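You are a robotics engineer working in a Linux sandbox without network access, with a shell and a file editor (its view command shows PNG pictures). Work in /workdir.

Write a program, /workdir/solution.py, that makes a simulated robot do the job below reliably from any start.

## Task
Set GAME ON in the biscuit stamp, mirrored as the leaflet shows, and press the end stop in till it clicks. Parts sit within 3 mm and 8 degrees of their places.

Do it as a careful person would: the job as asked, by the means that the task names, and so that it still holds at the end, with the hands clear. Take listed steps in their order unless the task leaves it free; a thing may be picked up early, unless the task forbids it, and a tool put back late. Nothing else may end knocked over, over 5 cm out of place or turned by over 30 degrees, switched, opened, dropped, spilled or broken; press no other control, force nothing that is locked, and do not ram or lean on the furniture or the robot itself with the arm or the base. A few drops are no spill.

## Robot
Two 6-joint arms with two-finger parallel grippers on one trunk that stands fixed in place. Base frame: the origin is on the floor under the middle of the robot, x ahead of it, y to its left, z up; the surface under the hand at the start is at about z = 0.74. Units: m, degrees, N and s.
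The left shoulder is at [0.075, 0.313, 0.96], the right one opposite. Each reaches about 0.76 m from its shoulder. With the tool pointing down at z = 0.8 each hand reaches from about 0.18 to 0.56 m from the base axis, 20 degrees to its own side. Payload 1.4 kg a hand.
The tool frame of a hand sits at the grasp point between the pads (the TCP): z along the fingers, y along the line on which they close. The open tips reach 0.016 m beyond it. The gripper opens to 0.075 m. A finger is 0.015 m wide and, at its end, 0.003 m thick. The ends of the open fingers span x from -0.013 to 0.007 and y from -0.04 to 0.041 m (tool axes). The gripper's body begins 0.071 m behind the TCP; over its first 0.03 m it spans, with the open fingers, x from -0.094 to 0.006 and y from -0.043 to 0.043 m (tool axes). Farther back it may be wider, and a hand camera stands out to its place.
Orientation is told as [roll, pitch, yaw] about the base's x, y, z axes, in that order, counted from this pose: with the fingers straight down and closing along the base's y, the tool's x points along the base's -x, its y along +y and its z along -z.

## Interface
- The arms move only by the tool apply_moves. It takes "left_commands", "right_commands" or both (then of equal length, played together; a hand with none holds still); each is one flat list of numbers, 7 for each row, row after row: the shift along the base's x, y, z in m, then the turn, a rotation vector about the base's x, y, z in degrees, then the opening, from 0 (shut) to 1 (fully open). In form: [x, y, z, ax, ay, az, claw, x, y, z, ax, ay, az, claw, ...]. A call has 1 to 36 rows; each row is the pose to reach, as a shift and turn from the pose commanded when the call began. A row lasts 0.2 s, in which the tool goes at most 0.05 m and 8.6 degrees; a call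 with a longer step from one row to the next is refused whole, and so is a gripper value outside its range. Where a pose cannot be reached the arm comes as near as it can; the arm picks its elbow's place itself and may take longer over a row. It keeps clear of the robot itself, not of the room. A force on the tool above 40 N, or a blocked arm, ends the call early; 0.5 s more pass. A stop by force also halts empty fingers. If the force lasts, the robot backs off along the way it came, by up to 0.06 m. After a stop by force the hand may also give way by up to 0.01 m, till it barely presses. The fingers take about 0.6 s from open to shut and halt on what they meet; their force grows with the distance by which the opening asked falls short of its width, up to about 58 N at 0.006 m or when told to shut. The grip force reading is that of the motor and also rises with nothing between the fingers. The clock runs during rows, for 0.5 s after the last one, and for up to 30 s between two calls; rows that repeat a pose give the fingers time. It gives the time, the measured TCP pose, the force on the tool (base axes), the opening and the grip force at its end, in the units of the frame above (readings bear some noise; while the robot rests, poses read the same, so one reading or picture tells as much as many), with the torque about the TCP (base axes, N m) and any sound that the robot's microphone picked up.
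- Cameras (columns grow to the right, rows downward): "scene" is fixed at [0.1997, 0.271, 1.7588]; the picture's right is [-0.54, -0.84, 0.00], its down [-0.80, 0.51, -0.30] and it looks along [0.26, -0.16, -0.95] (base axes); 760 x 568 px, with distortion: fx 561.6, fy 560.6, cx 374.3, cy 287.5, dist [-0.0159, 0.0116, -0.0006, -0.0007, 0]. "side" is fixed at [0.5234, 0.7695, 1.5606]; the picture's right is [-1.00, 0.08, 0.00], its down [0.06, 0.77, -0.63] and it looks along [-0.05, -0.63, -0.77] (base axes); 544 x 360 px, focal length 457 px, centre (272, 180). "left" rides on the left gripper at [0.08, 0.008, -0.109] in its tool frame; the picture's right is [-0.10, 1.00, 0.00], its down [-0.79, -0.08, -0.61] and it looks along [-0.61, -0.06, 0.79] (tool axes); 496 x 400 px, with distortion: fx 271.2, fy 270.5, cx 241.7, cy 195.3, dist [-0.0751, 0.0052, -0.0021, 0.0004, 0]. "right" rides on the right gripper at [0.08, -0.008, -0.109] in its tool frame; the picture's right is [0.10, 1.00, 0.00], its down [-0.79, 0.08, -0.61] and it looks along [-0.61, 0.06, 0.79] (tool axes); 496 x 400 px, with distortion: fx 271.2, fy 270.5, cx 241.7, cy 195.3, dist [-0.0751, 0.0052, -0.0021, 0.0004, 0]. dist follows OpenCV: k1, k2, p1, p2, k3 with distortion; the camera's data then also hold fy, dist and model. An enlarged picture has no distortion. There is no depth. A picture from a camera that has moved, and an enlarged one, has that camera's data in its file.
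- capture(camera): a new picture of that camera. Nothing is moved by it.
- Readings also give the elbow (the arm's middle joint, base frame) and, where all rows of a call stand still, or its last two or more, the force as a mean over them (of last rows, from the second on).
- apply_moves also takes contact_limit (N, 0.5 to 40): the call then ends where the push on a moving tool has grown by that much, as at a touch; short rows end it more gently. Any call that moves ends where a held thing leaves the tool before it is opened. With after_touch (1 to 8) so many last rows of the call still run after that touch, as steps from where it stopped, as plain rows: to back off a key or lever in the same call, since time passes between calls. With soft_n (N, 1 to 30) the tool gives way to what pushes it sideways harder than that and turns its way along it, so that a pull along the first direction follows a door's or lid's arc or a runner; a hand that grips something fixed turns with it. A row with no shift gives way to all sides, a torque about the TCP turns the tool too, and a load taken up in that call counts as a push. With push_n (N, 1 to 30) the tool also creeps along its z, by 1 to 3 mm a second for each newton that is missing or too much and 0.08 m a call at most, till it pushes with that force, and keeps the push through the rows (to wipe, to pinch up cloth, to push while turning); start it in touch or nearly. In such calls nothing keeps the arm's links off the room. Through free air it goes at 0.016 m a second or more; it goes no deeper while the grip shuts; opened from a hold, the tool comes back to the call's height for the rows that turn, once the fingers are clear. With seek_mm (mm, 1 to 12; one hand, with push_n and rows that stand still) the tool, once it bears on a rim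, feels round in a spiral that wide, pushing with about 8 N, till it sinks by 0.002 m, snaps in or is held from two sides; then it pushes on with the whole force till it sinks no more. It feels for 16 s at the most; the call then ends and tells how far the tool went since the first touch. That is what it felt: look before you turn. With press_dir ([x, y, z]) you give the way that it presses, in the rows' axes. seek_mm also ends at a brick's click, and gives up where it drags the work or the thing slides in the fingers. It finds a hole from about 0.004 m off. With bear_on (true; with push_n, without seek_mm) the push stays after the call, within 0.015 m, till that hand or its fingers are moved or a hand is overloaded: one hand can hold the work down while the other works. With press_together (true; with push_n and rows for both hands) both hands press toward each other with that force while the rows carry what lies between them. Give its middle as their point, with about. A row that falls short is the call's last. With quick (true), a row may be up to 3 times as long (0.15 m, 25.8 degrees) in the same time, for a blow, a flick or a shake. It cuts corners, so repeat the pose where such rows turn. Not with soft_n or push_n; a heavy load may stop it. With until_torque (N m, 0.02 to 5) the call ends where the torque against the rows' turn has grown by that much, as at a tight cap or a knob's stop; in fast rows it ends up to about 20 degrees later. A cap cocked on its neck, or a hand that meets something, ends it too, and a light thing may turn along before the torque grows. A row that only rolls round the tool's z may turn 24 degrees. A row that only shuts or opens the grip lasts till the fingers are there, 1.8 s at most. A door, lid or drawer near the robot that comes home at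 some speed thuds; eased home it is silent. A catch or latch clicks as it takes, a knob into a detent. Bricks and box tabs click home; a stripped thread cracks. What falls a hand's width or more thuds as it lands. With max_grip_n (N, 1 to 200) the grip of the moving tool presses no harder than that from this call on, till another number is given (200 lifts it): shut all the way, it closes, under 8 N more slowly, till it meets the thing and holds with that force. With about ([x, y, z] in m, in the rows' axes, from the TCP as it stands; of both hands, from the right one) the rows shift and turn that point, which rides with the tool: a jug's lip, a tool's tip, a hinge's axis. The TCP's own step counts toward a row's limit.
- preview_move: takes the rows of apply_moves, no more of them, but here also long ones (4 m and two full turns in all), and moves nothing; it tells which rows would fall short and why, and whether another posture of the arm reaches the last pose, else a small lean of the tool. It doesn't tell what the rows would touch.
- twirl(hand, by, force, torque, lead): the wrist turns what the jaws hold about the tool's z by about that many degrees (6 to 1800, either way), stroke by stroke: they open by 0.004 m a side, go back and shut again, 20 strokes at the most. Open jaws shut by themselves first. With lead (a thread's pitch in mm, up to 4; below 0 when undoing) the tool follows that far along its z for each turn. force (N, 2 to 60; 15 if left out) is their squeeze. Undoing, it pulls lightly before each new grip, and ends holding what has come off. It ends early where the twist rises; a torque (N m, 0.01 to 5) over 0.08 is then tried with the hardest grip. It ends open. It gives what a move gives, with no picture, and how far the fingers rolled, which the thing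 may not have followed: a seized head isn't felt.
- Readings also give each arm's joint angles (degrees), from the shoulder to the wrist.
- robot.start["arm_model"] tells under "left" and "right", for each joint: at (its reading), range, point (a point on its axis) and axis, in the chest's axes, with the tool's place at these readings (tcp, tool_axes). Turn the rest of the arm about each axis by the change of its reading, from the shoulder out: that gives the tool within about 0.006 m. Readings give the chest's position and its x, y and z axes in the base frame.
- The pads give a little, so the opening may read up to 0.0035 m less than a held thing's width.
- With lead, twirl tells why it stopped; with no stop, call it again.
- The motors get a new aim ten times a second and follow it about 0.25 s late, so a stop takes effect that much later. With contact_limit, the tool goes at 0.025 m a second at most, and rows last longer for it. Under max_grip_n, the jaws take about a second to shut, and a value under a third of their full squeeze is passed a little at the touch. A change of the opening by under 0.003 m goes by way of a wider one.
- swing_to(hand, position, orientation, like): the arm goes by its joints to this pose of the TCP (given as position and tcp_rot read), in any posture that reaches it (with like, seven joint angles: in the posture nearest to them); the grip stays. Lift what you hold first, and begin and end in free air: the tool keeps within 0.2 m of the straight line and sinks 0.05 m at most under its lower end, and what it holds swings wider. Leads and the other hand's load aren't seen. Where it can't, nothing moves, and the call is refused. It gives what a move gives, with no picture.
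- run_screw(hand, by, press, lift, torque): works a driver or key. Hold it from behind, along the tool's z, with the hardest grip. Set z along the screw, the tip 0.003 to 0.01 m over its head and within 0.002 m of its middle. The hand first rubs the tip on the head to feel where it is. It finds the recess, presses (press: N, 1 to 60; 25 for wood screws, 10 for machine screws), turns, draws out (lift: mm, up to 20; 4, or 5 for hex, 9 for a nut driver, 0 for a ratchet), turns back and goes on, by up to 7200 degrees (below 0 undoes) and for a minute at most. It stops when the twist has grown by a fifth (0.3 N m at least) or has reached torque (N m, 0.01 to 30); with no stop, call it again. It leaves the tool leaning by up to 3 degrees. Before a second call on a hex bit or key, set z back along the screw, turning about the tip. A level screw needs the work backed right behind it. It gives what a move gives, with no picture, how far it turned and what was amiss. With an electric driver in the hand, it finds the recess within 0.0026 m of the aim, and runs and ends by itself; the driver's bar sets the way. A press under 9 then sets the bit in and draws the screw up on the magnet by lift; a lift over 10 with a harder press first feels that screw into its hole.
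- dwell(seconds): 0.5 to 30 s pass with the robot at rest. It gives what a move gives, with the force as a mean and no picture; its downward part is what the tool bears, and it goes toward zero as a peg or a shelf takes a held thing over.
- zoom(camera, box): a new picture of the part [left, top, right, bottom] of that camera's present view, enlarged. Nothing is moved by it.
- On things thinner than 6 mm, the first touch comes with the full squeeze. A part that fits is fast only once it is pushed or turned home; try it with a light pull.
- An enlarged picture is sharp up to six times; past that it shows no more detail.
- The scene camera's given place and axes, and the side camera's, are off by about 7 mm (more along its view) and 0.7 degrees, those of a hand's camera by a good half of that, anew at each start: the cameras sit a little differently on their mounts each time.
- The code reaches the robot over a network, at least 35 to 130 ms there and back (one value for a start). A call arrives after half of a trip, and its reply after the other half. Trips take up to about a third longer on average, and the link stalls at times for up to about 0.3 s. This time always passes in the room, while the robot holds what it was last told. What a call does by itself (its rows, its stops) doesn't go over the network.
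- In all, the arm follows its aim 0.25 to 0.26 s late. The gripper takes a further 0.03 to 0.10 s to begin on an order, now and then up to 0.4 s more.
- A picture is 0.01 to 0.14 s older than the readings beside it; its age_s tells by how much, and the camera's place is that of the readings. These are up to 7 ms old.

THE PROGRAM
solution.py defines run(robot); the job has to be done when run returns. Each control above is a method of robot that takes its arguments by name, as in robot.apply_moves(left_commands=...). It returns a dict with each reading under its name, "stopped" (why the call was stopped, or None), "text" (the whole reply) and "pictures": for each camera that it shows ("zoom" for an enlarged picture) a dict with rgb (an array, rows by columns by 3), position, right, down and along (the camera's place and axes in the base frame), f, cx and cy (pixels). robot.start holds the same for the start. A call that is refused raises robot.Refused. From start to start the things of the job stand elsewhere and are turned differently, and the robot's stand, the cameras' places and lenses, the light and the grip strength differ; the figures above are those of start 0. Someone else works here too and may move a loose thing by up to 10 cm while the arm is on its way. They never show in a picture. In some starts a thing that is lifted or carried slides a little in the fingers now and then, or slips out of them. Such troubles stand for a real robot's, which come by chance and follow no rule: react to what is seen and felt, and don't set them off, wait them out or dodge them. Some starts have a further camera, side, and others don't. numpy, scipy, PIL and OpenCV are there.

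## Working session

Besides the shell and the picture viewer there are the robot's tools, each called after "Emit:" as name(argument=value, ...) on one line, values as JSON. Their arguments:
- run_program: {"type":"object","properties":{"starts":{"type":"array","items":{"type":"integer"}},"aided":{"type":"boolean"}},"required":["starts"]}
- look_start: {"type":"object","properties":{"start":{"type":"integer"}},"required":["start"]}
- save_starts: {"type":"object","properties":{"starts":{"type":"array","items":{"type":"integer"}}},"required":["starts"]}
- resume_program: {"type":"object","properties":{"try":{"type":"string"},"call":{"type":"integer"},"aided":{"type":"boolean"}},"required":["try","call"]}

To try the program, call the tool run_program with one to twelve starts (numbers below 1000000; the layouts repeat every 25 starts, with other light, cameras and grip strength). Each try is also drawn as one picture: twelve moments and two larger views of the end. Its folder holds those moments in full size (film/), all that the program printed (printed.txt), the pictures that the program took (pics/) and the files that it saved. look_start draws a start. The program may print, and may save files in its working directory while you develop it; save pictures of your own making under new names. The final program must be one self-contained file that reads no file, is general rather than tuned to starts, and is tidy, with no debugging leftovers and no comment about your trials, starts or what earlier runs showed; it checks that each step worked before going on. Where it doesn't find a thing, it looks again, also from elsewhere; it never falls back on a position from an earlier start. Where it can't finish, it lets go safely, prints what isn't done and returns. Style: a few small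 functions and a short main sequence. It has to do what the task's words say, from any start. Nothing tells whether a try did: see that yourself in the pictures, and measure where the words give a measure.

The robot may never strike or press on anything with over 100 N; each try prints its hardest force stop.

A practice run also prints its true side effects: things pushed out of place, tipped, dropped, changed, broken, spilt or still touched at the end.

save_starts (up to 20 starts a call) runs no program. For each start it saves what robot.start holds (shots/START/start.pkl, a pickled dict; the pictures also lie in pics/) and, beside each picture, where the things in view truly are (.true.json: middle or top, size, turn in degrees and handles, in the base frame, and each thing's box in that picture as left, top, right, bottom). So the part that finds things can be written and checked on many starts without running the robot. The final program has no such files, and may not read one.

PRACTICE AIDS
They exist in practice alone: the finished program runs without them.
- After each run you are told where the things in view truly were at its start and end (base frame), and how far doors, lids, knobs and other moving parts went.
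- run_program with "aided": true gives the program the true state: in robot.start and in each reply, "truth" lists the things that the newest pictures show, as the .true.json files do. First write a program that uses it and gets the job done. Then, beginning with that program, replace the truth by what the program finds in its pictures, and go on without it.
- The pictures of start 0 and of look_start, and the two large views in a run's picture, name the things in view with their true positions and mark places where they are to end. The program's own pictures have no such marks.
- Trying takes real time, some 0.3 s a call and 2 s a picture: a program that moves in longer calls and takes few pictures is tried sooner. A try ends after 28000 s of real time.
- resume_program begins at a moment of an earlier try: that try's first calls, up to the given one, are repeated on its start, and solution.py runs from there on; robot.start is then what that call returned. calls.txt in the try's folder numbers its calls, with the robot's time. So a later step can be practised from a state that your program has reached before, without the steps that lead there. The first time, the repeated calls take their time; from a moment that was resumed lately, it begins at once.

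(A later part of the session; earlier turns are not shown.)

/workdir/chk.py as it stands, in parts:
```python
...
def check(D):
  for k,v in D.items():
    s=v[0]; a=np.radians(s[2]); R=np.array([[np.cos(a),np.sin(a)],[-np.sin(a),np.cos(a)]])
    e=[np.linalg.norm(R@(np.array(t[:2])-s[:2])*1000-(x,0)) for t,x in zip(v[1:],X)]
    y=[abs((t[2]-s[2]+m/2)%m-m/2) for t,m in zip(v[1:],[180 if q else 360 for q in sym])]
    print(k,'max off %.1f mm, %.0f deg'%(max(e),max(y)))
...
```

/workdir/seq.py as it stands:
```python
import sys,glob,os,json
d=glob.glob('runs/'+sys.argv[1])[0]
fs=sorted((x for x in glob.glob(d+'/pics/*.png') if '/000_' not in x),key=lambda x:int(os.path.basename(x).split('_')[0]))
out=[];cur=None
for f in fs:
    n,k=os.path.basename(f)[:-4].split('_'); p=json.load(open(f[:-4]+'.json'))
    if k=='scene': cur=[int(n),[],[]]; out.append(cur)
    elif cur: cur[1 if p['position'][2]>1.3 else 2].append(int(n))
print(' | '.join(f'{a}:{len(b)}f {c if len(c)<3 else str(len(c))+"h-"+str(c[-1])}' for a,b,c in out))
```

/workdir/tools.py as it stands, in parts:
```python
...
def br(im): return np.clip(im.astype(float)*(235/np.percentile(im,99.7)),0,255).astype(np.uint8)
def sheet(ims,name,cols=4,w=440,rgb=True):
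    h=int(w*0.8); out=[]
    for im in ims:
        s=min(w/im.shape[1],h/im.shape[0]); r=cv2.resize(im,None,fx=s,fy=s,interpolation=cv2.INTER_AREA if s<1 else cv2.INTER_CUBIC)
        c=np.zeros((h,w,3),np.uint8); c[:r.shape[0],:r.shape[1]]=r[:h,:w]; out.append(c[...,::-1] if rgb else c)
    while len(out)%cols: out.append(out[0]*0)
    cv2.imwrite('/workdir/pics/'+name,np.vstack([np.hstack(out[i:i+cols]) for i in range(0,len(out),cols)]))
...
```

Emit:
run_program(starts=[231,232,234,235,236,237,239,240,241,243,244,253], aided=false)

```text
start 231: the program ran to its end; ended at 1004 s after 578 calls; force stops 0; side effects: none; picture: runs/038_start231/film.png
truly, at the start (base frame, m): biscuit stamp middle [0.491, -0.082, 0.756], turned 157.0 degrees; purple letter tile middle [0.571, 0.03, 0.75], turned -172.0 degrees; blue letter tile middle [0.572, 0.203, 0.754], turned 7.0 degrees; blank tile middle [0.34, 0.163, 0.749], turned 23.0 degrees; green letter tile middle [0.453, -0.246, 0.754], turned -13.0 degrees; pink letter tile middle [0.447, 0.31, 0.75], turned 105.0 degrees; orange letter tile middle [0.47, -0.406, 0.75], turned 106.0 degrees; red letter tile middle [0.501, 0.016, 0.75], turned -157.0 degrees; end stop middle [0.387, 0.055, 0.749], turned 121.0 degrees; brown letter tile middle [0.469, -0.32, 0.754], turned -98.0 degrees; cream tile tray middle [0.505, -0.27, 0.745], turned -90.0 degrees; teal letter tile middle [0.505, 0.2, 0.754], turned -90.0 degrees; grey tile tray middle [0.505, 0.2, 0.745], turned -90.0 degrees; folded blue t-shirt middle [0.492, 0.721, 0.771], turned -89.0 degrees; folded navy t-shirt middle [0.495, 0.725, 0.75], turned -91.0 degrees
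truly, at the end (base frame, m): biscuit stamp middle [0.49, -0.085, 0.756], turned 158.0 degrees; purple letter tile middle [0.559, -0.113, 0.768], turned 158.0 degrees; blue letter tile middle [0.54, -0.105, 0.768], turned -22.0 degrees; blank tile middle [0.522, -0.098, 0.767], turned -22.0 degrees; green letter tile middle [0.503, -0.09, 0.768], turned 158.0 degrees; pink letter tile middle [0.484, -0.083, 0.768], turned 158.0 degrees; orange letter tile middle [0.466, -0.076, 0.768], turned 158.0 degrees; red letter tile middle [0.447, -0.068, 0.768], turned 158.0 degrees; end stop middle [0.425, -0.059, 0.767], turned -22.0 degrees; brown letter tile middle [0.469, -0.32, 0.754], turned -98.0 degrees; cream tile tray middle [0.505, -0.27, 0.745], turned -90.0 degrees; teal letter tile middle [0.505, 0.2, 0.754], turned -90.0 degrees; grey tile tray middle [0.505, 0.2, 0.745], turned -90.0 degrees
N: it is not where it was seen
GAME ON is set and the end stop has clicked in.

start 232: the program ran to its end; ended at 1072 s after 596 calls; force stops 0; side effects: none; picture: runs/038_start232/film.png
truly, at the start (base frame, m): biscuit stamp middle [0.556, -0.006, 0.756], turned -172.0 degrees; purple letter tile middle [0.525, 0.178, 0.75], turned -22.0 degrees; blue letter tile middle [0.393, 0.246, 0.75], turned -158.0 degrees; blank tile middle [0.623, 0.152, 0.749], turned -114.0 degrees; green letter tile middle [0.564, -0.299, 0.75], turned -3.0 degrees; pink letter tile middle [0.416, 0.363, 0.75], turned 149.0 degrees; orange letter tile middle [0.422, -0.082, 0.75], turned -1.0 degrees; red letter tile middle [0.438, 0.287, 0.75], turned 169.0 degrees; end stop middle [0.564, -0.105, 0.753], turned -133.0 degrees; brown letter tile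 middle [0.519, -0.22, 0.754], turned -98.0 degrees; cream tile tray middle [0.555, -0.17, 0.745], turned -90.0 degrees; teal letter tile middle [0.557, 0.31, 0.754], turned -90.0 degrees; grey tile tray middle [0.557, 0.31, 0.745], turned -90.0 degrees
truly, at the end (base frame, m): biscuit stamp middle [0.558, -0.005, 0.756], turned -173.0 degrees; purple letter tile middle [0.631, 0.005, 0.768], turned 7.0 degrees; blue letter tile middle [0.611, 0.002, 0.768], turned -173.0 degrees; blank tile middle [0.592, -0.001, 0.767], turned -173.0 degrees; green letter tile middle [0.572, -0.003, 0.768], turned -173.0 degrees; pink letter tile middle [0.552, -0.006, 0.768], turned -173.0 degrees; orange letter tile middle [0.532, -0.009, 0.768], turned -173.0 degrees; red letter tile middle [0.512, -0.011, 0.768], turned -173.0 degrees; end stop middle [0.488, -0.014, 0.767], turned -173.0 degrees; brown letter tile middle [0.519, -0.22, 0.754], turned -98.0 degrees; teal letter tile middle [0.557, 0.31, 0.754], turned -90.0 degrees; grey tile tray middle [0.557, 0.31, 0.745], turned -90.0 degrees; cream tile tray middle [0.555, -0.17, 0.745], turned -90.0 degrees
N: something may have been moved
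GAME ON is set and the end stop has clicked in.

start 234: the program ran to its end; ended at 977 s after 561 calls; force stops 0; side effects: none; picture: runs/038_start234/film.png
truly, at the start (base frame, m): biscuit stamp middle [0.493, 0.106, 0.756], turned -88.0 degrees; purple letter tile middle [0.59, -0.244, 0.75], turned 133.0 degrees; blue letter tile middle [0.359, 0.411, 0.75], turned 156.0 degrees; blank tile middle [0.614, 0.142, 0.749], turned 0.0 degrees; green letter tile middle [0.494, -0.053, 0.754], turned -170.0 degrees; pink letter tile middle [0.601, 0.084, 0.75], turned -99.0 degrees; orange letter tile middle [0.606, -0.106, 0.75], turned -172.0 degrees; red letter tile middle [0.339, 0.223, 0.75], turned -137.0 degrees; end stop middle [0.413, 0.015, 0.749], turned -75.0 degrees; teal letter tile middle [0.503, 0.367, 0.754], turned -86.0 degrees; grey tile tray middle [0.503, 0.367, 0.745], turned -86.0 degrees; brown letter tile middle [0.469, -0.17, 0.754], turned -98.0 degrees
truly, at the end (base frame, m): biscuit stamp middle [0.492, 0.1, 0.756], turned -89.0 degrees; purple letter tile middle [0.491, 0.174, 0.768], turned 91.0 degrees; blue letter tile middle [0.491, 0.154, 0.768], turned 91.0 degrees; blank tile middle [0.492, 0.134, 0.767], turned -89.0 degrees; green letter tile middle [0.492, 0.114, 0.768], turned -89.0 degrees; pink letter tile middle [0.493, 0.094, 0.768], turned -89.0 degrees; orange letter tile middle [0.493, 0.074, 0.768], turned -89.0 degrees; red letter tile middle [0.494, 0.054, 0.768], turned -89.0 degrees; end stop middle [0.494, 0.03, 0.767], turned -90.0 degrees; teal letter tile middle [0.503, 0.367, 0.754], turned -86.0 degrees; brown letter tile middle [0.469, -0.17, 0.754], turned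 -98.0 degrees; grey tile tray middle [0.503, 0.367, 0.745], turned -86.0 degrees; cream tile tray middle [0.505, -0.12, 0.745], turned -90.0 degrees
GAME ON is set and the end stop has clicked in.

start 235: the program ran to its end; ended at 1083 s after 618 calls; force stops 0; side effects: none; picture: runs/038_start235/film.png
truly, at the start (base frame, m): biscuit stamp middle [0.374, 0.003, 0.756], turned 161.0 degrees; purple letter tile middle [0.453, -0.218, 0.754], turned 98.0 degrees; blue letter tile middle [0.584, 0.063, 0.75], turned 139.0 degrees; blank tile middle [0.421, 0.384, 0.749], turned -155.0 degrees; green letter tile middle [0.517, -0.342, 0.75], turned 167.0 degrees; pink letter tile middle [0.53, 0.046, 0.75], turned 90.0 degrees; orange letter tile middle [0.511, -0.18, 0.754], turned 167.0 degrees; red letter tile middle [0.372, 0.282, 0.75], turned -45.0 degrees; end stop middle [0.381, -0.109, 0.749], turned -88.0 degrees; brown letter tile middle [0.475, -0.265, 0.754], turned -98.0 degrees; cream tile tray middle [0.511, -0.215, 0.745], turned -90.0 degrees; teal letter tile middle [0.506, 0.241, 0.754], turned -88.0 degrees; grey tile tray middle [0.506, 0.241, 0.745], turned -88.0 degrees; folded blue t-shirt middle [0.492, 0.771, 0.771], turned -89.0 degrees
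truly, at the end (base frame, m): biscuit stamp middle [0.375, 0.004, 0.756], turned 161.0 degrees; purple letter tile middle [0.444, -0.02, 0.768], turned 161.0 degrees; blue letter tile middle [0.425, -0.014, 0.768], turned 161.0 degrees; blank tile middle [0.406, -0.008, 0.767], turned 160.0 degrees; green letter tile middle [0.387, -0.001, 0.768], turned 160.0 degrees; pink letter tile middle [0.369, 0.006, 0.768], turned 160.0 degrees; orange letter tile middle [0.35, 0.012, 0.768], turned 160.0 degrees; red letter tile middle [0.331, 0.019, 0.768], turned 160.0 degrees; end stop middle [0.308, 0.027, 0.767], turned 162.0 degrees; brown letter tile middle [0.475, -0.265, 0.754], turned -98.0 degrees; teal letter tile middle [0.506, 0.241, 0.754], turned -88.0 degrees; grey tile tray middle [0.506, 0.241, 0.745], turned -88.0 degrees; cream tile tray middle [0.511, -0.215, 0.745], turned -90.0 degrees
N: something may have been moved
GAME ON is set and the end stop has clicked in.

start 236: the program ran to its end; ended at 1000 s after 590 calls; force stops 0; side effects: none; picture: runs/038_start236/film.png
truly, at the start (base frame, m): biscuit stamp middle [0.436, -0.046, 0.756], turned -177.0 degrees; purple letter tile middle [0.495, -0.411, 0.75], turned -12.0 degrees; blue letter tile middle [0.494, 0.079, 0.75], turned -110.0 degrees; blank tile middle [0.312, 0.137, 0.749], turned -87.0 degrees; green letter tile middle [0.356, -0.213, 0.75], turned 175.0 degrees; pink letter tile middle [0.315, 0.023, 0.75], turned -94.0 degrees; orange letter tile middle [0.579, -0.017, 0.75], turned -42.0 degrees; red letter tile middle [0.493, 0.275, 0.754], turned 66.0 degrees; end stop middle [0.552, -0.283, 0.753], turned 119.0 degrees; brown letter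 tile middle [0.469, -0.32, 0.754], turned -98.0 degrees; cream tile tray middle [0.505, -0.27, 0.745], turned -90.0 degrees; teal letter tile middle [0.509, 0.208, 0.754], turned -87.0 degrees; grey tile tray middle [0.509, 0.208, 0.745], turned -87.0 degrees
truly, at the end (base frame, m): biscuit stamp middle [0.436, -0.045, 0.756], turned -178.0 degrees; purple letter tile middle [0.51, -0.043, 0.768], turned 2.0 degrees; blue letter tile middle [0.49, -0.044, 0.768], turned 2.0 degrees; blank tile middle [0.47, -0.044, 0.767], turned 2.0 degrees; green letter tile middle [0.45, -0.045, 0.768], turned -178.0 degrees; pink letter tile middle [0.43, -0.046, 0.768], turned -178.0 degrees; orange letter tile middle [0.41, -0.046, 0.768], turned -178.0 degrees; red letter tile middle [0.39, -0.047, 0.768], turned -177.0 degrees; end stop middle [0.366, -0.048, 0.767], turned -177.0 degrees; brown letter tile middle [0.469, -0.32, 0.754], turned -98.0 degrees; cream tile tray middle [0.505, -0.27, 0.745], turned -90.0 degrees; teal letter tile middle [0.509, 0.208, 0.754], turned -87.0 degrees; grey tile tray middle [0.509, 0.208, 0.745], turned -87.0 degrees
GAME ON is set and the end stop has clicked in.

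start 237: the program ran to its end; ended at 952 s after 550 calls; force stops 0; side effects: none; picture: runs/038_start237/film.png
truly, at the start (base frame, m): biscuit stamp middle [0.345, 0.009, 0.756], turned -77.0 degrees; purple letter tile middle [0.602, 0.074, 0.75], turned -17.0 degrees; blue letter tile middle [0.454, -0.044, 0.75], turned 82.0 degrees; blank tile middle [0.523, 0.123, 0.749], turned -147.0 degrees; green letter tile middle [0.493, -0.155, 0.754], turned 164.0 degrees; pink letter tile middle [0.509, 0.023, 0.75], turned -126.0 degrees; orange letter tile middle [0.556, -0.053, 0.75], turned -93.0 degrees; red letter tile middle [0.48, 0.076, 0.75], turned -70.0 degrees; end stop middle [0.738, -0.218, 0.749], turned -88.0 degrees; teal letter tile middle [0.511, 0.286, 0.754], turned -89.0 degrees; grey tile tray middle [0.511, 0.286, 0.745], turned -89.0 degrees; brown letter tile middle [0.474, -0.27, 0.754], turned -94.0 degrees; cream tile tray middle [0.507, -0.217, 0.745], turned -86.0 degrees; stamp leaflet middle [0.736, 0.022, 0.873], turned -91.0 degrees
truly, at the end (base frame, m): biscuit stamp middle [0.345, 0.003, 0.756], turned -78.0 degrees; purple letter tile middle [0.329, 0.075, 0.768], turned -78.0 degrees; blue letter tile middle [0.333, 0.055, 0.768], turned 102.0 degrees; blank tile middle [0.338, 0.036, 0.767], turned -78.0 degrees; green letter tile middle [0.342, 0.017, 0.768], turned -78.0 degrees; pink letter tile middle [0.347, -0.003, 0.768], turned -78.0 degrees; orange letter tile middle [0.351, -0.023, 0.768], turned -78.0 degrees; red letter tile middle [0.355, -0.042, 0.768], turned -78.0 degrees; end stop middle [0.36, -0.066, 0.767], turned -78.0 degrees; brown letter tile middle [0.474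, -0.27, 0.754], turned -94.0 degrees; teal letter tile middle [0.511, 0.286, 0.754], turned -89.0 degrees; grey tile tray middle [0.511, 0.286, 0.745], turned -89.0 degrees; cream tile tray middle [0.507, -0.217, 0.745], turned -86.0 degrees
N: something may have been moved
GAME ON is set and the end stop has clicked in.

start 239: the program ran to its end; ended at 1081 s after 610 calls; force stops 0; side effects: none; picture: runs/038_start239/film.png
truly, at the start (base frame, m): biscuit stamp middle [0.418, -0.112, 0.756], turned 165.0 degrees; purple letter tile middle [0.607, -0.259, 0.75], turned 84.0 degrees; blue letter tile middle [0.438, 0.19, 0.754], turned 18.0 degrees; blank tile middle [0.334, -0.016, 0.749], turned -126.0 degrees; green letter tile middle [0.586, -0.159, 0.75], turned 37.0 degrees; pink letter tile middle [0.602, 0.04, 0.75], turned -131.0 degrees; orange letter tile middle [0.483, -0.455, 0.75], turned -48.0 degrees; red letter tile middle [0.427, -0.005, 0.75], turned -83.0 degrees; end stop middle [0.581, -0.023, 0.749], turned -139.0 degrees; brown letter tile middle [0.469, -0.37, 0.754], turned -98.0 degrees; cream tile tray middle [0.505, -0.32, 0.745], turned -90.0 degrees; folded blue t-shirt middle [0.492, 0.671, 0.771], turned -89.0 degrees; folded navy t-shirt middle [0.495, 0.675, 0.75], turned -91.0 degrees; teal letter tile middle [0.505, 0.15, 0.754], turned -90.0 degrees; grey tile tray middle [0.505, 0.15, 0.745], turned -90.0 degrees
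truly, at the end (base frame, m): biscuit stamp middle [0.413, -0.111, 0.756], turned 165.0 degrees; purple letter tile middle [0.484, -0.13, 0.768], turned 164.0 degrees; blue letter tile middle [0.465, -0.124, 0.768], turned -16.0 degrees; blank tile middle [0.445, -0.12, 0.767], turned 164.0 degrees; green letter tile middle [0.426, -0.114, 0.768], turned 164.0 degrees; pink letter tile middle [0.407, -0.109, 0.768], turned 164.0 degrees; orange letter tile middle [0.387, -0.104, 0.768], turned 164.0 degrees; red letter tile middle [0.368, -0.098, 0.768], turned 164.0 degrees; end stop middle [0.345, -0.092, 0.767], turned 164.0 degrees; brown letter tile middle [0.468, -0.37, 0.754], turned -98.0 degrees; cream tile tray middle [0.504, -0.32, 0.745], turned -90.0 degrees; teal letter tile middle [0.504, 0.15, 0.754], turned -90.0 degrees; grey tile tray middle [0.504, 0.15, 0.745], turned -90.0 degrees
stop: it was not gripped squarely
GAME ON is set and the end stop has clicked in.

start 240: the program ran to its end; ended at 1265 s after 688 calls; force stops 0; side effects: none; picture: runs/038_start240/film.png
truly, at the start (base frame, m): biscuit stamp middle [0.418, 0.286, 0.756], turned 95.0 degrees; purple letter tile middle [0.66, -0.292, 0.75], turned -6.0 degrees; blue letter tile middle [0.417, -0.037, 0.75], turned 92.0 degrees; blank tile middle [0.402, 0.074, 0.749], turned -156.0 degrees; green letter tile middle [0.687, -0.19, 0.75], turned -48.0 degrees; pink letter tile middle [0.508, 0.304, 0.754], turned -162.0 degrees; orange letter tile middle [0.531, -0.174, 0.754], turned 89.0 degrees; red letter tile middle [0.594, 0.072, 0.75], turned -143.0 degrees; end stop middle [0.596, -0.307, 0.749], turned -112.0 degrees; brown letter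 tile middle [0.519, -0.22, 0.754], turned -98.0 degrees; cream tile tray middle [0.555, -0.17, 0.745], turned -90.0 degrees
truly, at the end (base frame, m): biscuit stamp middle [0.419, 0.284, 0.756], turned 94.0 degrees; purple letter tile middle [0.424, 0.211, 0.768], turned 94.0 degrees; blue letter tile middle [0.423, 0.231, 0.768], turned -86.0 degrees; blank tile middle [0.421, 0.251, 0.767], turned -86.0 degrees; green letter tile middle [0.419, 0.271, 0.768], turned 94.0 degrees; pink letter tile middle [0.418, 0.29, 0.768], turned 94.0 degrees; orange letter tile middle [0.417, 0.31, 0.768], turned 94.0 degrees; red letter tile middle [0.415, 0.33, 0.768], turned 94.0 degrees; end stop middle [0.414, 0.355, 0.767], turned 95.0 degrees; brown letter tile middle [0.519, -0.22, 0.754], turned -98.0 degrees; teal letter tile middle [0.565, 0.318, 0.754], turned -92.0 degrees; grey tile tray middle [0.565, 0.318, 0.745], turned -92.0 degrees; cream tile tray middle [0.555, -0.17, 0.745], turned -90.0 degrees
O: it is not where it was seen
GAME ON is set and the end stop has clicked in.

start 241: the program ran to its end; ended at 1145 s after 645 calls; force stops 0; side effects: none; picture: runs/038_start241/film.png
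truly, at the start (base frame, m): biscuit stamp middle [0.486, -0.035, 0.756], turned -91.0 degrees; purple letter tile middle [0.615, -0.352, 0.75], turned -155.0 degrees; blue letter tile middle [0.586, 0.022, 0.75], turned 147.0 degrees; blank tile middle [0.577, 0.338, 0.749], turned 112.0 degrees; green letter tile middle [0.501, -0.26, 0.754], turned -29.0 degrees; pink letter tile middle [0.547, 0.259, 0.754], turned 36.0 degrees; orange letter tile middle [0.408, 0.003, 0.75], turned -116.0 degrees; red letter tile middle [0.405, 0.186, 0.75], turned -180.0 degrees; end stop middle [0.359, -0.118, 0.749], turned -101.0 degrees; brown letter tile middle [0.469, -0.32, 0.754], turned -98.0 degrees; cream tile tray middle [0.505, -0.27, 0.745], turned -90.0 degrees; teal letter tile middle [0.505, 0.2, 0.754], turned -90.0 degrees; grey tile tray middle [0.505, 0.2, 0.745], turned -90.0 degrees; folded blue t-shirt middle [0.492, 0.721, 0.771], turned -89.0 degrees; folded navy t-shirt middle [0.495, 0.725, 0.75], turned -91.0 degrees
truly, at the end (base frame, m): biscuit stamp middle [0.484, -0.034, 0.756], turned -92.0 degrees; purple letter tile middle [0.487, 0.039, 0.768], turned -92.0 degrees; blue letter tile middle [0.486, 0.019, 0.768], turned 88.0 degrees; blank tile middle [0.485, -0.001, 0.767], turned 88.0 degrees; green letter tile middle [0.484, -0.021, 0.768], turned -92.0 degrees; pink letter tile middle [0.483, -0.041, 0.768], turned -92.0 degrees; orange letter tile middle [0.482, -0.061, 0.768], turned -92.0 degrees; red letter tile middle [0.482, -0.081, 0.768], turned -92.0 degrees; end stop middle [0.481, -0.105, 0.767], turned -92.0 degrees; brown letter tile middle [0.469, -0.32, 0.754], turned -98.0 degrees; cream tile tray middle [0.505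, -0.27, 0.745], turned -90.0 degrees; teal letter tile middle [0.503, 0.2, 0.754], turned -90.0 degrees; grey tile tray middle [0.502, 0.2, 0.745], turned -90.0 degrees
N: it is not where it was seen
GAME ON is set and the end stop has clicked in.

start 243: the program ran to its end; ended at 990 s after 579 calls; force stops 0; side effects: none; picture: runs/038_start243/film.png
truly, at the start (base frame, m): biscuit stamp middle [0.49, -0.085, 0.756], turned -90.0 degrees; purple letter tile middle [0.58, -0.094, 0.75], turned 140.0 degrees; blue letter tile middle [0.425, -0.171, 0.75], turned 63.0 degrees; blank tile middle [0.391, -0.055, 0.749], turned -98.0 degrees; green letter tile middle [0.36, -0.188, 0.75], turned -9.0 degrees; pink letter tile middle [0.421, -0.006, 0.75], turned -52.0 degrees; orange letter tile middle [0.391, -0.3, 0.75], turned 138.0 degrees; red letter tile middle [0.618, 0.19, 0.75], turned -41.0 degrees; end stop middle [0.52, -0.453, 0.749], turned 15.0 degrees; brown letter tile middle [0.469, -0.37, 0.754], turned -98.0 degrees; cream tile tray middle [0.505, -0.32, 0.745], turned -90.0 degrees; teal letter tile middle [0.51, 0.152, 0.754], turned -88.0 degrees; grey tile tray middle [0.51, 0.152, 0.745], turned -88.0 degrees; folded blue t-shirt middle [0.492, 0.671, 0.771], turned -89.0 degrees; folded navy t-shirt middle [0.495, 0.675, 0.75], turned -91.0 degrees
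truly, at the end (base frame, m): biscuit stamp middle [0.489, -0.086, 0.756], turned -91.0 degrees; purple letter tile middle [0.49, -0.012, 0.768], turned 89.0 degrees; blue letter tile middle [0.49, -0.032, 0.768], turned 89.0 degrees; blank tile middle [0.489, -0.052, 0.767], turned -91.0 degrees; green letter tile middle [0.489, -0.072, 0.768], turned -91.0 degrees; pink letter tile middle [0.489, -0.092, 0.768], turned -91.0 degrees; orange letter tile middle [0.489, -0.112, 0.768], turned -91.0 degrees; red letter tile middle [0.488, -0.132, 0.768], turned -91.0 degrees; end stop middle [0.487, -0.157, 0.767], turned 88.0 degrees; brown letter tile middle [0.469, -0.37, 0.754], turned -98.0 degrees; cream tile tray middle [0.505, -0.32, 0.745], turned -90.0 degrees; teal letter tile middle [0.51, 0.152, 0.754], turned -88.0 degrees; grey tile tray middle [0.51, 0.152, 0.745], turned -88.0 degrees
G: something may have been moved
stop: it is not where it was seen
GAME ON is set and the end stop has clicked in.

start 244: the program ran to its end; ended at 1091 s after 628 calls; force stops 0; side effects: none; picture: runs/038_start244/film.png
truly, at the start (base frame, m): biscuit stamp middle [0.481, 0.128, 0.756], turned -101.0 degrees; purple letter tile middle [0.357, -0.032, 0.75], turned 28.0 degrees; blue letter tile middle [0.367, 0.105, 0.75], turned -169.0 degrees; blank tile middle [0.594, 0.188, 0.749], turned -92.0 degrees; green letter tile middle [0.515, -0.102, 0.754], turned 24.0 degrees; pink letter tile middle [0.319, 0.396, 0.75], turned -74.0 degrees; orange letter tile middle [0.595, 0.13, 0.75], turned 86.0 degrees; red letter tile middle [0.558, 0.284, 0.754], turned 90.0 degrees; end stop middle [0.399, 0.033, 0.749], turned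 112.0 degrees; brown letter tile middle [0.469, -0.17, 0.754], turned -98.0 degrees; cream tile tray middle [0.505, -0.12, 0.745], turned -90.0 degrees; teal letter tile middle [0.517, 0.359, 0.754], turned -97.0 degrees; grey tile tray middle [0.517, 0.359, 0.745], turned -97.0 degrees
truly, at the end (base frame, m): biscuit stamp middle [0.48, 0.125, 0.756], turned -101.0 degrees; purple letter tile middle [0.494, 0.197, 0.768], turned -101.0 degrees; blue letter tile middle [0.49, 0.178, 0.768], turned 79.0 degrees; blank tile middle [0.487, 0.158, 0.767], turned -101.0 degrees; green letter tile middle [0.483, 0.138, 0.768], turned -101.0 degrees; pink letter tile middle [0.479, 0.119, 0.768], turned -101.0 degrees; orange letter tile middle [0.475, 0.099, 0.768], turned -101.0 degrees; red letter tile middle [0.472, 0.079, 0.768], turned -101.0 degrees; end stop middle [0.467, 0.056, 0.767], turned 79.0 degrees; brown letter tile middle [0.469, -0.17, 0.754], turned -98.0 degrees; teal letter tile middle [0.517, 0.359, 0.754], turned -97.0 degrees; grey tile tray middle [0.517, 0.359, 0.745], turned -97.0 degrees; cream tile tray middle [0.505, -0.12, 0.745], turned -90.0 degrees
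A: it is not where it was seen
GAME ON is set and the end stop has clicked in.

start 253: the program ran to its end; ended at 1074 s after 643 calls; force stops 0; side effects: none; picture: runs/038_start253/film.png
truly, at the start (base frame, m): biscuit stamp middle [0.496, -0.004, 0.756], turned -95.0 degrees; purple letter tile middle [0.647, -0.26, 0.75], turned 135.0 degrees; blue letter tile middle [0.482, 0.191, 0.754], turned -43.0 degrees; blank tile middle [0.423, 0.108, 0.749], turned 82.0 degrees; green letter tile middle [0.566, -0.014, 0.75], turned -174.0 degrees; pink letter tile middle [0.409, -0.047, 0.75], turned 6.0 degrees; orange letter tile middle [0.467, -0.226, 0.754], turned 67.0 degrees; red letter tile middle [0.488, 0.318, 0.754], turned 89.0 degrees; end stop middle [0.393, 0.01, 0.749], turned -178.0 degrees; teal letter tile middle [0.485, 0.252, 0.754], turned -87.0 degrees; grey tile tray middle [0.485, 0.252, 0.745], turned -87.0 degrees; brown letter tile middle [0.468, -0.271, 0.754], turned -96.0 degrees; cream tile tray middle [0.502, -0.22, 0.745], turned -88.0 degrees
truly, at the end (base frame, m): biscuit stamp middle [0.495, -0.003, 0.756], turned -95.0 degrees; purple letter tile middle [0.502, 0.07, 0.768], turned 85.0 degrees; blue letter tile middle [0.5, 0.05, 0.768], turned -95.0 degrees; blank tile middle [0.498, 0.03, 0.767], turned 85.0 degrees; green letter tile middle [0.497, 0.01, 0.768], turned -95.0 degrees; pink letter tile middle [0.494, -0.009, 0.768], turned -95.0 degrees; orange letter tile middle [0.492, -0.029, 0.768], turned -95.0 degrees; red letter tile middle [0.49, -0.049, 0.768], turned -95.0 degrees; end stop middle [0.489, -0.074, 0.767], turned -95.0 degrees; brown letter tile middle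 [0.468, -0.271, 0.754], turned -96.0 degrees; teal letter tile middle [0.485, 0.252, 0.754], turned -87.0 degrees; grey tile tray middle [0.485, 0.252, 0.745], turned -87.0 degrees; cream tile tray middle [0.502, -0.22, 0.745], turned -88.0 degrees
N: something may have been moved
GAME ON is set and the end stop has clicked in.
```

```bash
cd /workdir && python3 - <<'E'
from chk import check
check({231:[(.49,-.085,158),(.559,-.113,158),(.54,-.105,-22),(.522,-.098,-22),(.503,-.09,158),(.484,-.083,158),(.466,-.076,158),(.447,-.068,158),(.425,-.059,-22)],
232:[(.558,-.005,-173),(.631,.005,7),(.611,.002,-173),(.592,-.001,-173),(.572,-.003,-173),(.552,-.006,-173),(.532,-.009,-173),(.512,-.011,-173),(.488,-.014,-173)],
234:[(.492,.1,-89),(.491,.174,91),(.491,.154,91),(.492,.134,-89),(.492,.114,-89),(.493,.094,-89),(.493,.074,-89),(.494,.054,-89),(.494,.03,-90)],
235:[(.375,.004,161),(.444,-.02,161),(.425,-.014,161),(.406,-.008,160),(.387,-.001,160),(.369,.006,160),(.35,.012,160),(.331,.019,160),(.308,.027,162)],
236:[(.436,-.045,-178),(.51,-.043,2),(.49,-.044,2),(.47,-.044,2),(.45,-.045,-178),(.43,-.046,-178),(.41,-.046,-178),(.39,-.047,-177),(.366,-.048,-177)],
237:[(.345,.003,-78),(.329,.075,-78),(.333,.055,102),(.338,.036,-78),(.342,.017,-78),(.347,-.003,-78),(.351,-.023,-78),(.355,-.042,-78),(.36,-.066,-78)],
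239:[(.413,-.111,165),(.484,-.13,164),(.465,-.124,-16),(.445,-.12,164),(.426,-.114,164),(.407,-.109,164),(.387,-.104,164),(.368,-.098,164),(.345,-.092,164)],
240:[(.419,.284,94),(.424,.211,94),(.423,.231,-86),(.421,.251,-86),(.419,.271,94),(.418,.29,94),(.417,.31,94),(.415,.33,94),(.414,.355,95)],
241:[(.484,-.034,-92),(.487,.039,-92),(.486,.019,88),(.485,-.001,88),(.484,-.021,-92),(.483,-.041,-92),(.482,-.061,-92),(.482,-.081,-92),(.481,-.105,-92)],
243:[(.489,-.086,-91),(.49,-.012,89),(.49,-.032,89),(.489,-.052,-91),(.489,-.072,-91),(.489,-.092,-91),(.489,-.112,-91),(.488,-.132,-91),(.487,-.157,88)],
244:[(.48,.125,-101),(.494,.197,-101),(.49,.178,79),(.487,.158,-101),(.483,.138,-101),(.479,.119,-101),(.475,.099,-101),(.472,.079,-101),(.467,.056,79)],
253:[(.495,-.003,-95),(.502,.07,85),(.5,.05,-95),(.498,.03,85),(.497,.01,-95),(.494,-.009,-95),(.492,-.029,-95),(.49,-.049,-95),(.489,-.074,-95)]})
E
for s in 231 239 240 241 243 244; do echo $s; python3 seq.py 038_start$s; done
```

```text
231 max off 0.7 mm, 0 deg
232 max off 1.1 mm, 0 deg
234 max off 1.2 mm, 1 deg
235 max off 1.5 mm, 1 deg
236 max off 0.9 mm, 1 deg
237 max off 1.1 mm, 0 deg
239 max off 1.2 mm, 1 deg
240 max off 1.4 mm, 1 deg
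241 max off 1.5 mm, 0 deg
243 max off 0.9 mm, 1 deg
244 max off 1.1 mm, 0 deg
253 max off 1.2 mm, 0 deg
231
11:0f [] | 12:2f [18] | 22:3f 13h-86 | 94:2f 9h-125 | 132:2f [] | 135:2f 8h-166 | 173:2f 9h-202 | 208:2f [] | 211:2f 8h-237 | 243:2f 8h-270 | 275:2f [] | 278:2f 11h-316 | 323:2f 7h-347 | 353:2f [] | 356:2f 8h-386 | 393:2f 7h-417 | 423:2f [] | 426:2f 8h-454 | 460:2f 6h-481 | 487:2f [] | 490:2f 9h-527 | 533:2f 6h-554 | 560:2f [] | 563:2f 10h-599 | 605:2f 3h-615 | 622:2f []
239
11:0f [] | 12:2f 8h-42 | 50:2f 9h-82 | 89:2f [] | 92:2f 7h-124 | 131:2f 9h-161 | 167:2f [] | 170:7f 8h-204 | 210:2f 8h-238 | 244:2f [] | 247:2f 3h-260 | 271:2f 9h-302 | 307:2f 7h-331 | 336:2f [] | 339:2f 8h-366 | 372:2f 7h-397 | 402:2f [] | 405:2f 3h-416 | 427:2f 8h-453 | 459:2f 6h-480 | 486:2f [] | 489:2f 8h-516 | 521:2f 6h-542 | 548:2f [] | 551:2f 3h-564 | 574:2f 3h-583 | 595:2f 10h-626 | 633:2f 3h-643 | 652:2f []
240
11:0f [] | 12:2f 3h-34 | 47:2f 9h-81 | 88:2f 9h-118 | 127:2f [] | 130:2f [136, 138] | 143:3f 8h-178 | 184:2f 9h-213 | 218:2f [] | 221:3f 8h-247 | 253:2f 8h-279 | 284:2f [] | 287:2f 4h-305 | 316:2f 9h-348 | 354:2f 7h-378 | 384:2f [] | 387:2f 8h-414 | 419:2f 7h-442 | 450:2f [] | 453:2f 3h-469 | 480:2f 8h-509 | 514:3f 6h-536 | 542:3f [] | 546:2f 4h-564 | 574:2f 8h-602 | 607:2f 5h-626 | 633:2f 3h-646 | 653:2f [] | 656:2f 3h-672 | 682:2f 8h-710 | 716:2f 3h-725 | 733:2f []
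241
11:0f [] | 12:2f [18, 21] | 26:3f 8h-62 | 69:2f 9h-101 | 107:2f [] | 110:2f 3h-127 | 138:2f 8h-168 | 176:2f 9h-206 | 212:2f [] | 215:3f 4h-231 | 242:2f 8h-272 | 279:2f 8h-304 | 309:2f [] | 312:2f 8h-345 | 352:2f 7h-377 | 382:2f [] | 385:2f 3h-398 | 409:2f 7h-434 | 440:2f 7h-463 | 472:2f [] | 475:2f 8h-500 | 507:2f 6h-528 | 534:2f [] | 537:2f 3h-549 | 559:2f 8h-586 | 593:2f 5h-612 | 617:2f [] | 620:2f 12h-664 | 670:2f 3h-679 | 688:2f []
243
11:0f [] | 12:2f 8h-44 | 52:2f 9h-84 | 91:2f [] | 94:2f 9h-133 | 140:2f 9h-170 | 176:2f [] | 179:2f 10h-210 | 217:2f 8h-242 | 248:2f [] | 251:2f 9h-282 | 288:2f 7h-312 | 317:2f [] | 320:2f 8h-350 | 357:2f 7h-381 | 385:2f [] | 388:2f 9h-419 | 425:2f 6h-446 | 451:2f [] | 454:2f [459] | 462:2f 3h-478 | 488:2f 12h-532 | 538:2f 6h-559 | 563:2f [] | 566:2f [571] | 574:3f 12h-614 | 620:2f []
244
11:0f [] | 12:2f 10h-53 | 61:2f 9h-96 | 103:2f [] | 106:2f 9h-137 | 144:2f 8h-175 | 181:2f [] | 184:7f 8h-219 | 226:2f 8h-254 | 261:2f [] | 264:2f 4h-283 | 293:2f 8h-323 | 330:2f 7h-355 | 360:2f [] | 363:2f 8h-394 | 400:2f 7h-425 | 430:2f [] | 433:2f 3h-447 | 457:2f [462] | 465:3f 9h-494 | 500:2f 6h-522 | 529:2f [] | 532:2f 3h-545 | 555:2f 7h-580 | 587:2f 5h-607 | 613:2f [] | 616:2f 9h-649 | 656:2f 3h-665 | 673:2f []
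```

```bash
cd /workdir && ls runs/038_start239/pics | grep -E '^5[5-9].*png' | tr '\n' ' '; python3 - <<'E'
from tools import *
import glob
ims=[]
def add(run,ns):
    for n in ns:
        f=glob.glob(f'runs/038_start{run}/pics/{n:03d}_*.png')
        if not f: continue
        im=br(cv2.imread(f[0])[...,::-1]).copy(); cv2.putText(im,f'{run} {n}',(8,36),0,1.2,(255,255,0),3); ims.append(im)
add(231,[12,18,22]); add(240,[130,136,138,143]); add(241,[12,18,21,26]); add(243,[454,459,462,566,571,574]); add(244,[457,462,465])
sheet(ims,'a.png',5,390)
ims=[]
add(239,[576,*range(577,595),597])
for s in (231,232,234,235,236,237,239,240,241,243,244,253):
    fs=sorted(glob.glob(f'runs/038_start{s}/pics/*_scene.png'),key=lambda x:int(os.path.basename(x).split('_')[0])); add(s,[int(os.path.basename(fs[-1]).split('_')[0])+1])
sheet(ims,'b.png',6,320)
E
```

```text
550_zoom.png 551_scene.png 552_zoom.png 553_zoom.png 556_zoom.png 558_zoom.png 564_zoom.png 574_scene.png 575_zoom.png 576_zoom.png 579_zoom.png 581_zoom.png 583_zoom.png 595_scene.png 596_zoom.png 597_zoom.png 
```

View /workdir/pics/a.png

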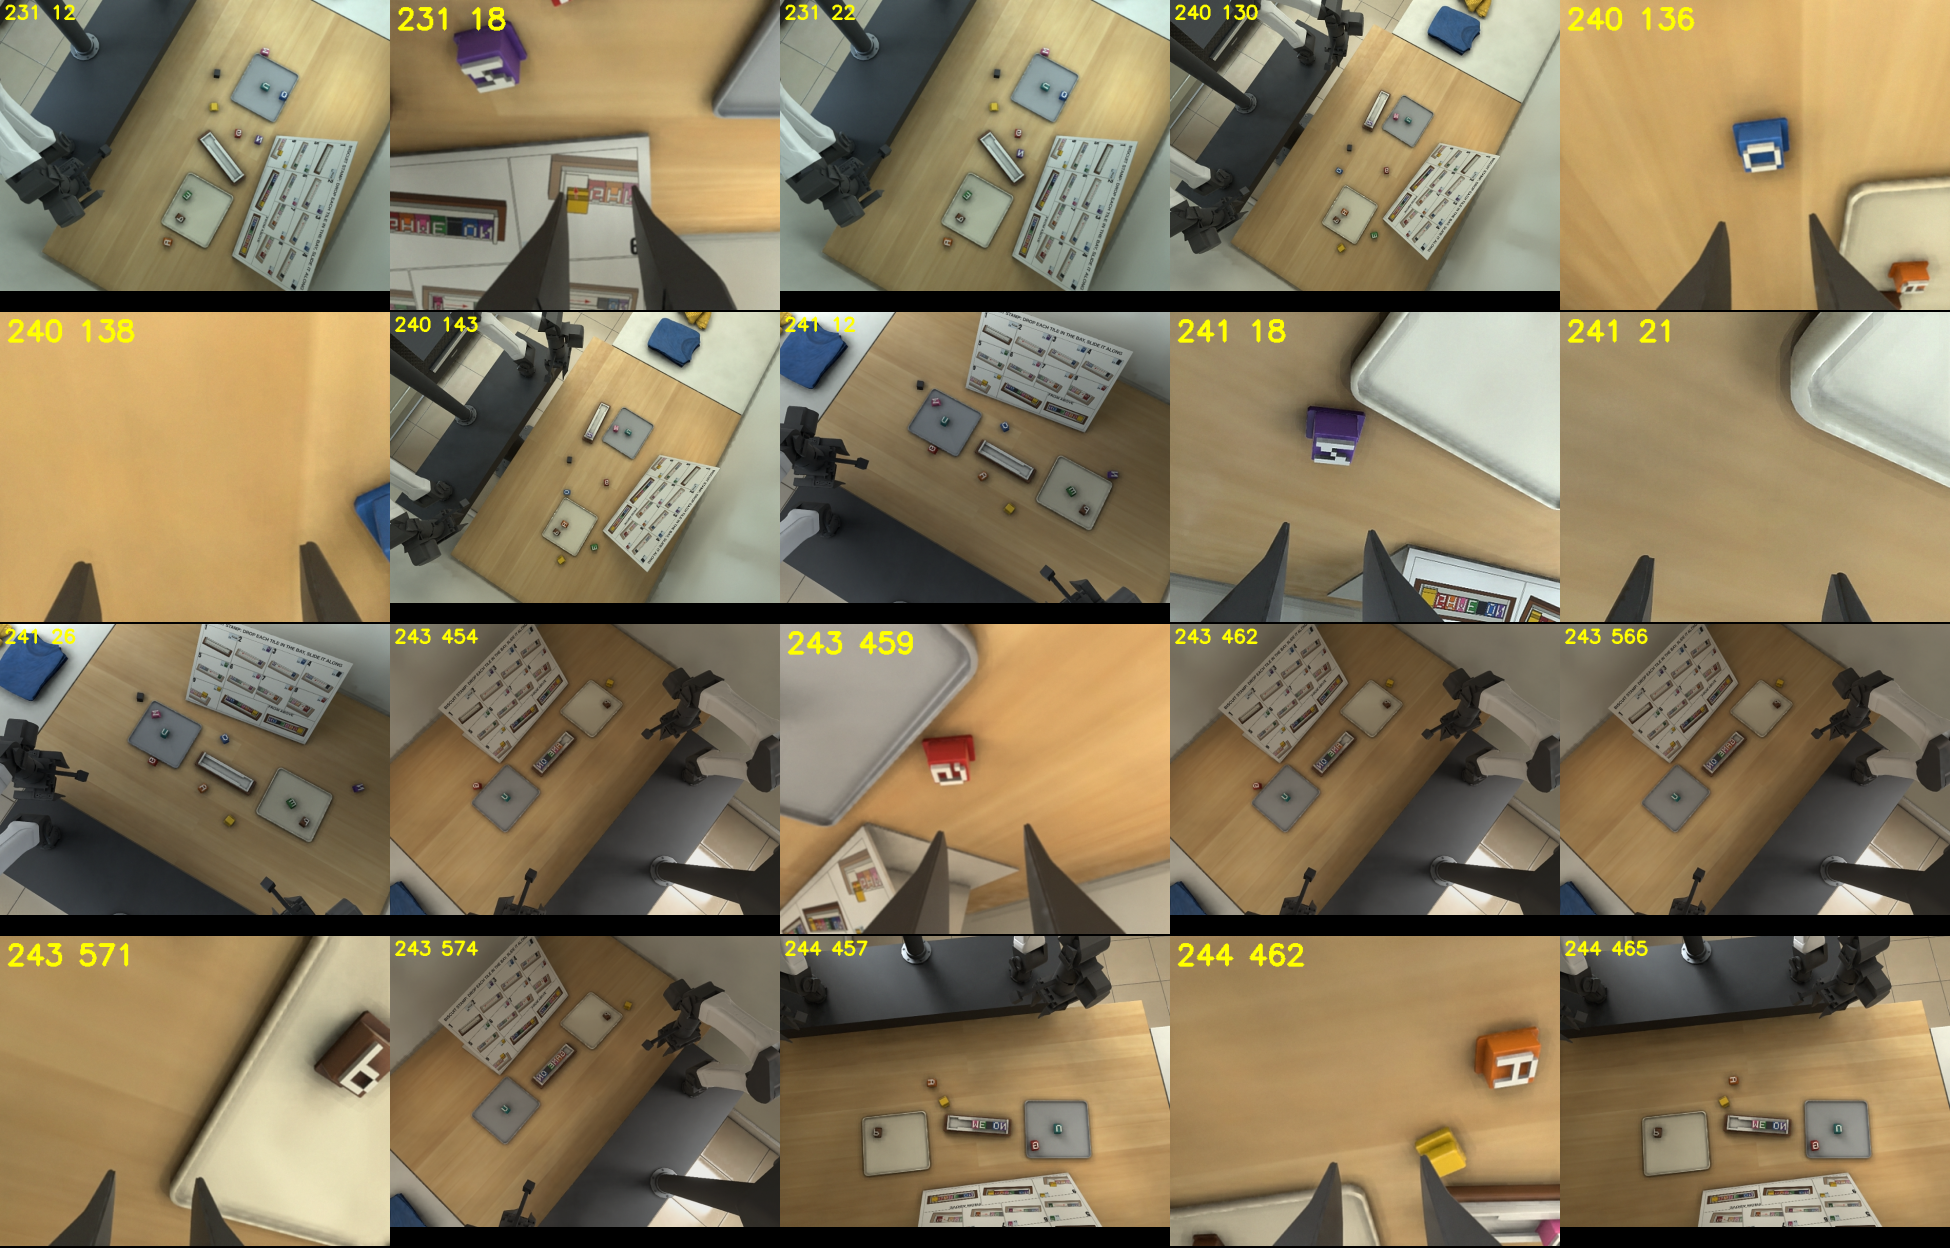

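View /workdir/pics/b.png

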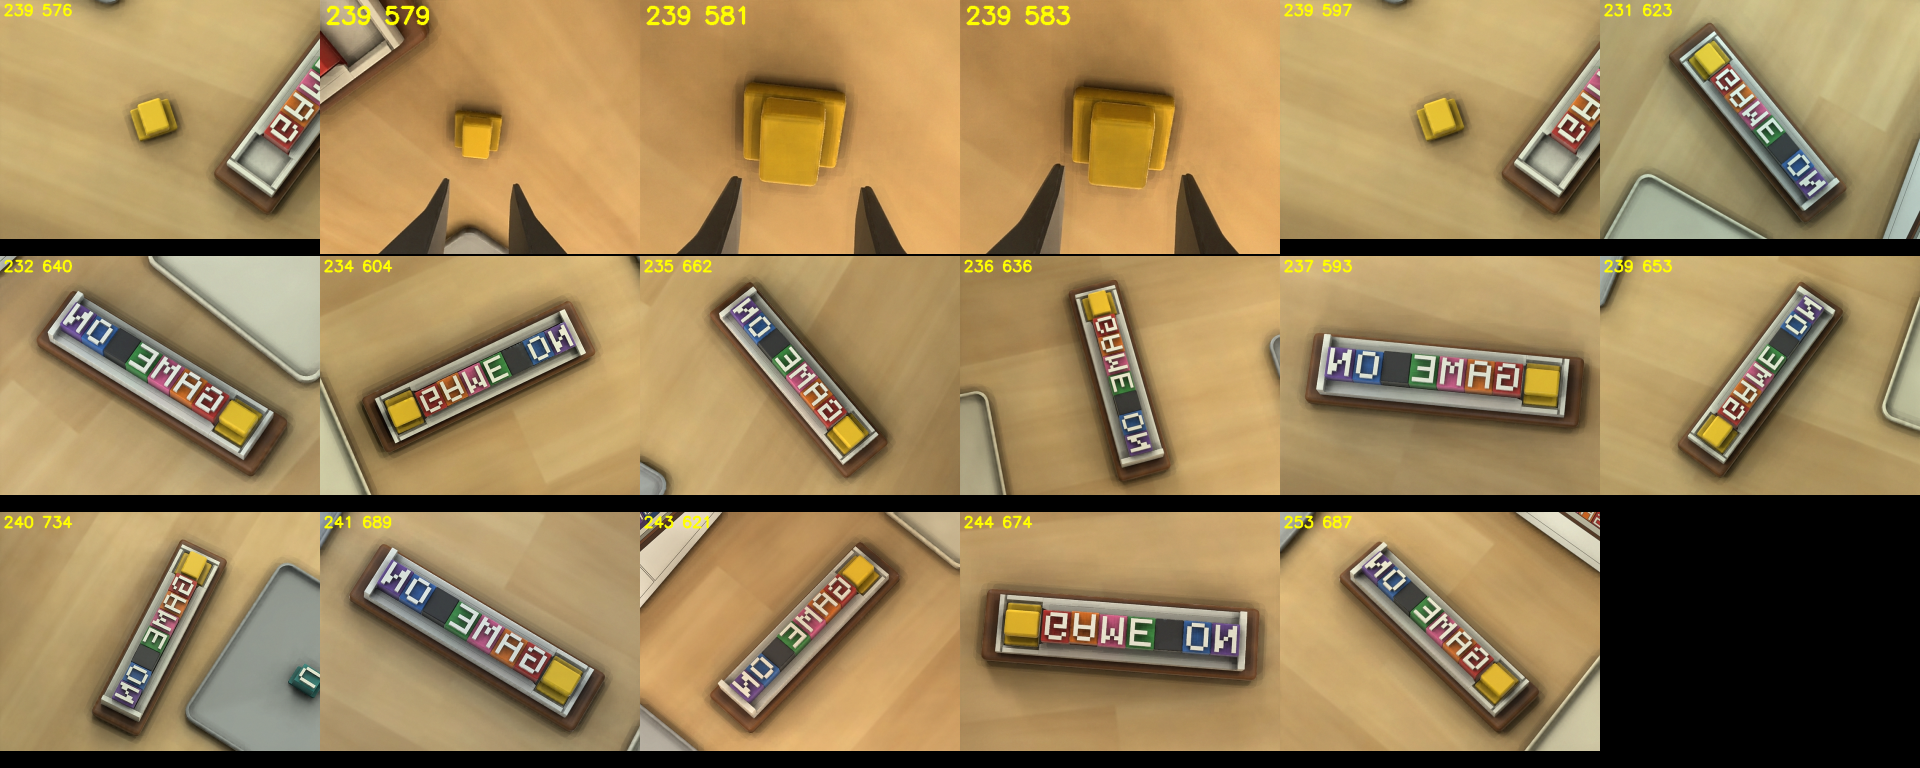

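```bash
cd /workdir && cmp solution.py runs/038_start253/solution.py && echo "same as the file that was run"; python3 tidy.py | head -1; grep -n -E '^import|^from' solution.py; grep -n -i -E 'dbg|note\(|truth|pickle|open\(|imwrite|trial|start [0-9]|sleep' solution.py; grep -n '#' solution.py; grep -n 'print(' solution.py
```

```text
same as the file that was run
False 120 0
1:import copy
2:import itertools
3:import re
5:import cv2
6:import numpy as np
7:from scipy.linalg import eigvalsh
8:from scipy.spatial import ConvexHull
281:# ---------------------------------------------------------------- shapes (in mm)
361:# ---------------------------------------------------------------- pictures
451:# ---------------------------------------------------------------- fitting shapes to pictures
616:# ---------------------------------------------------------------- finding the parts
862:# ---------------------------------------------------------------- choosing grasps
1004:# ---------------------------------------------------------------- the job
1028:    # ------------------------------------------------------------ the table as a whole
1144:    # ------------------------------------------------------------ looking from a hand
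1197:    # ------------------------------------------------------------ the steps
1404:            print(f"{what}: {setback}")
1437:    print("Not done: " + ", ".join(missing) if missing else "GAME ON is set and the end stop has clicked in.")
```

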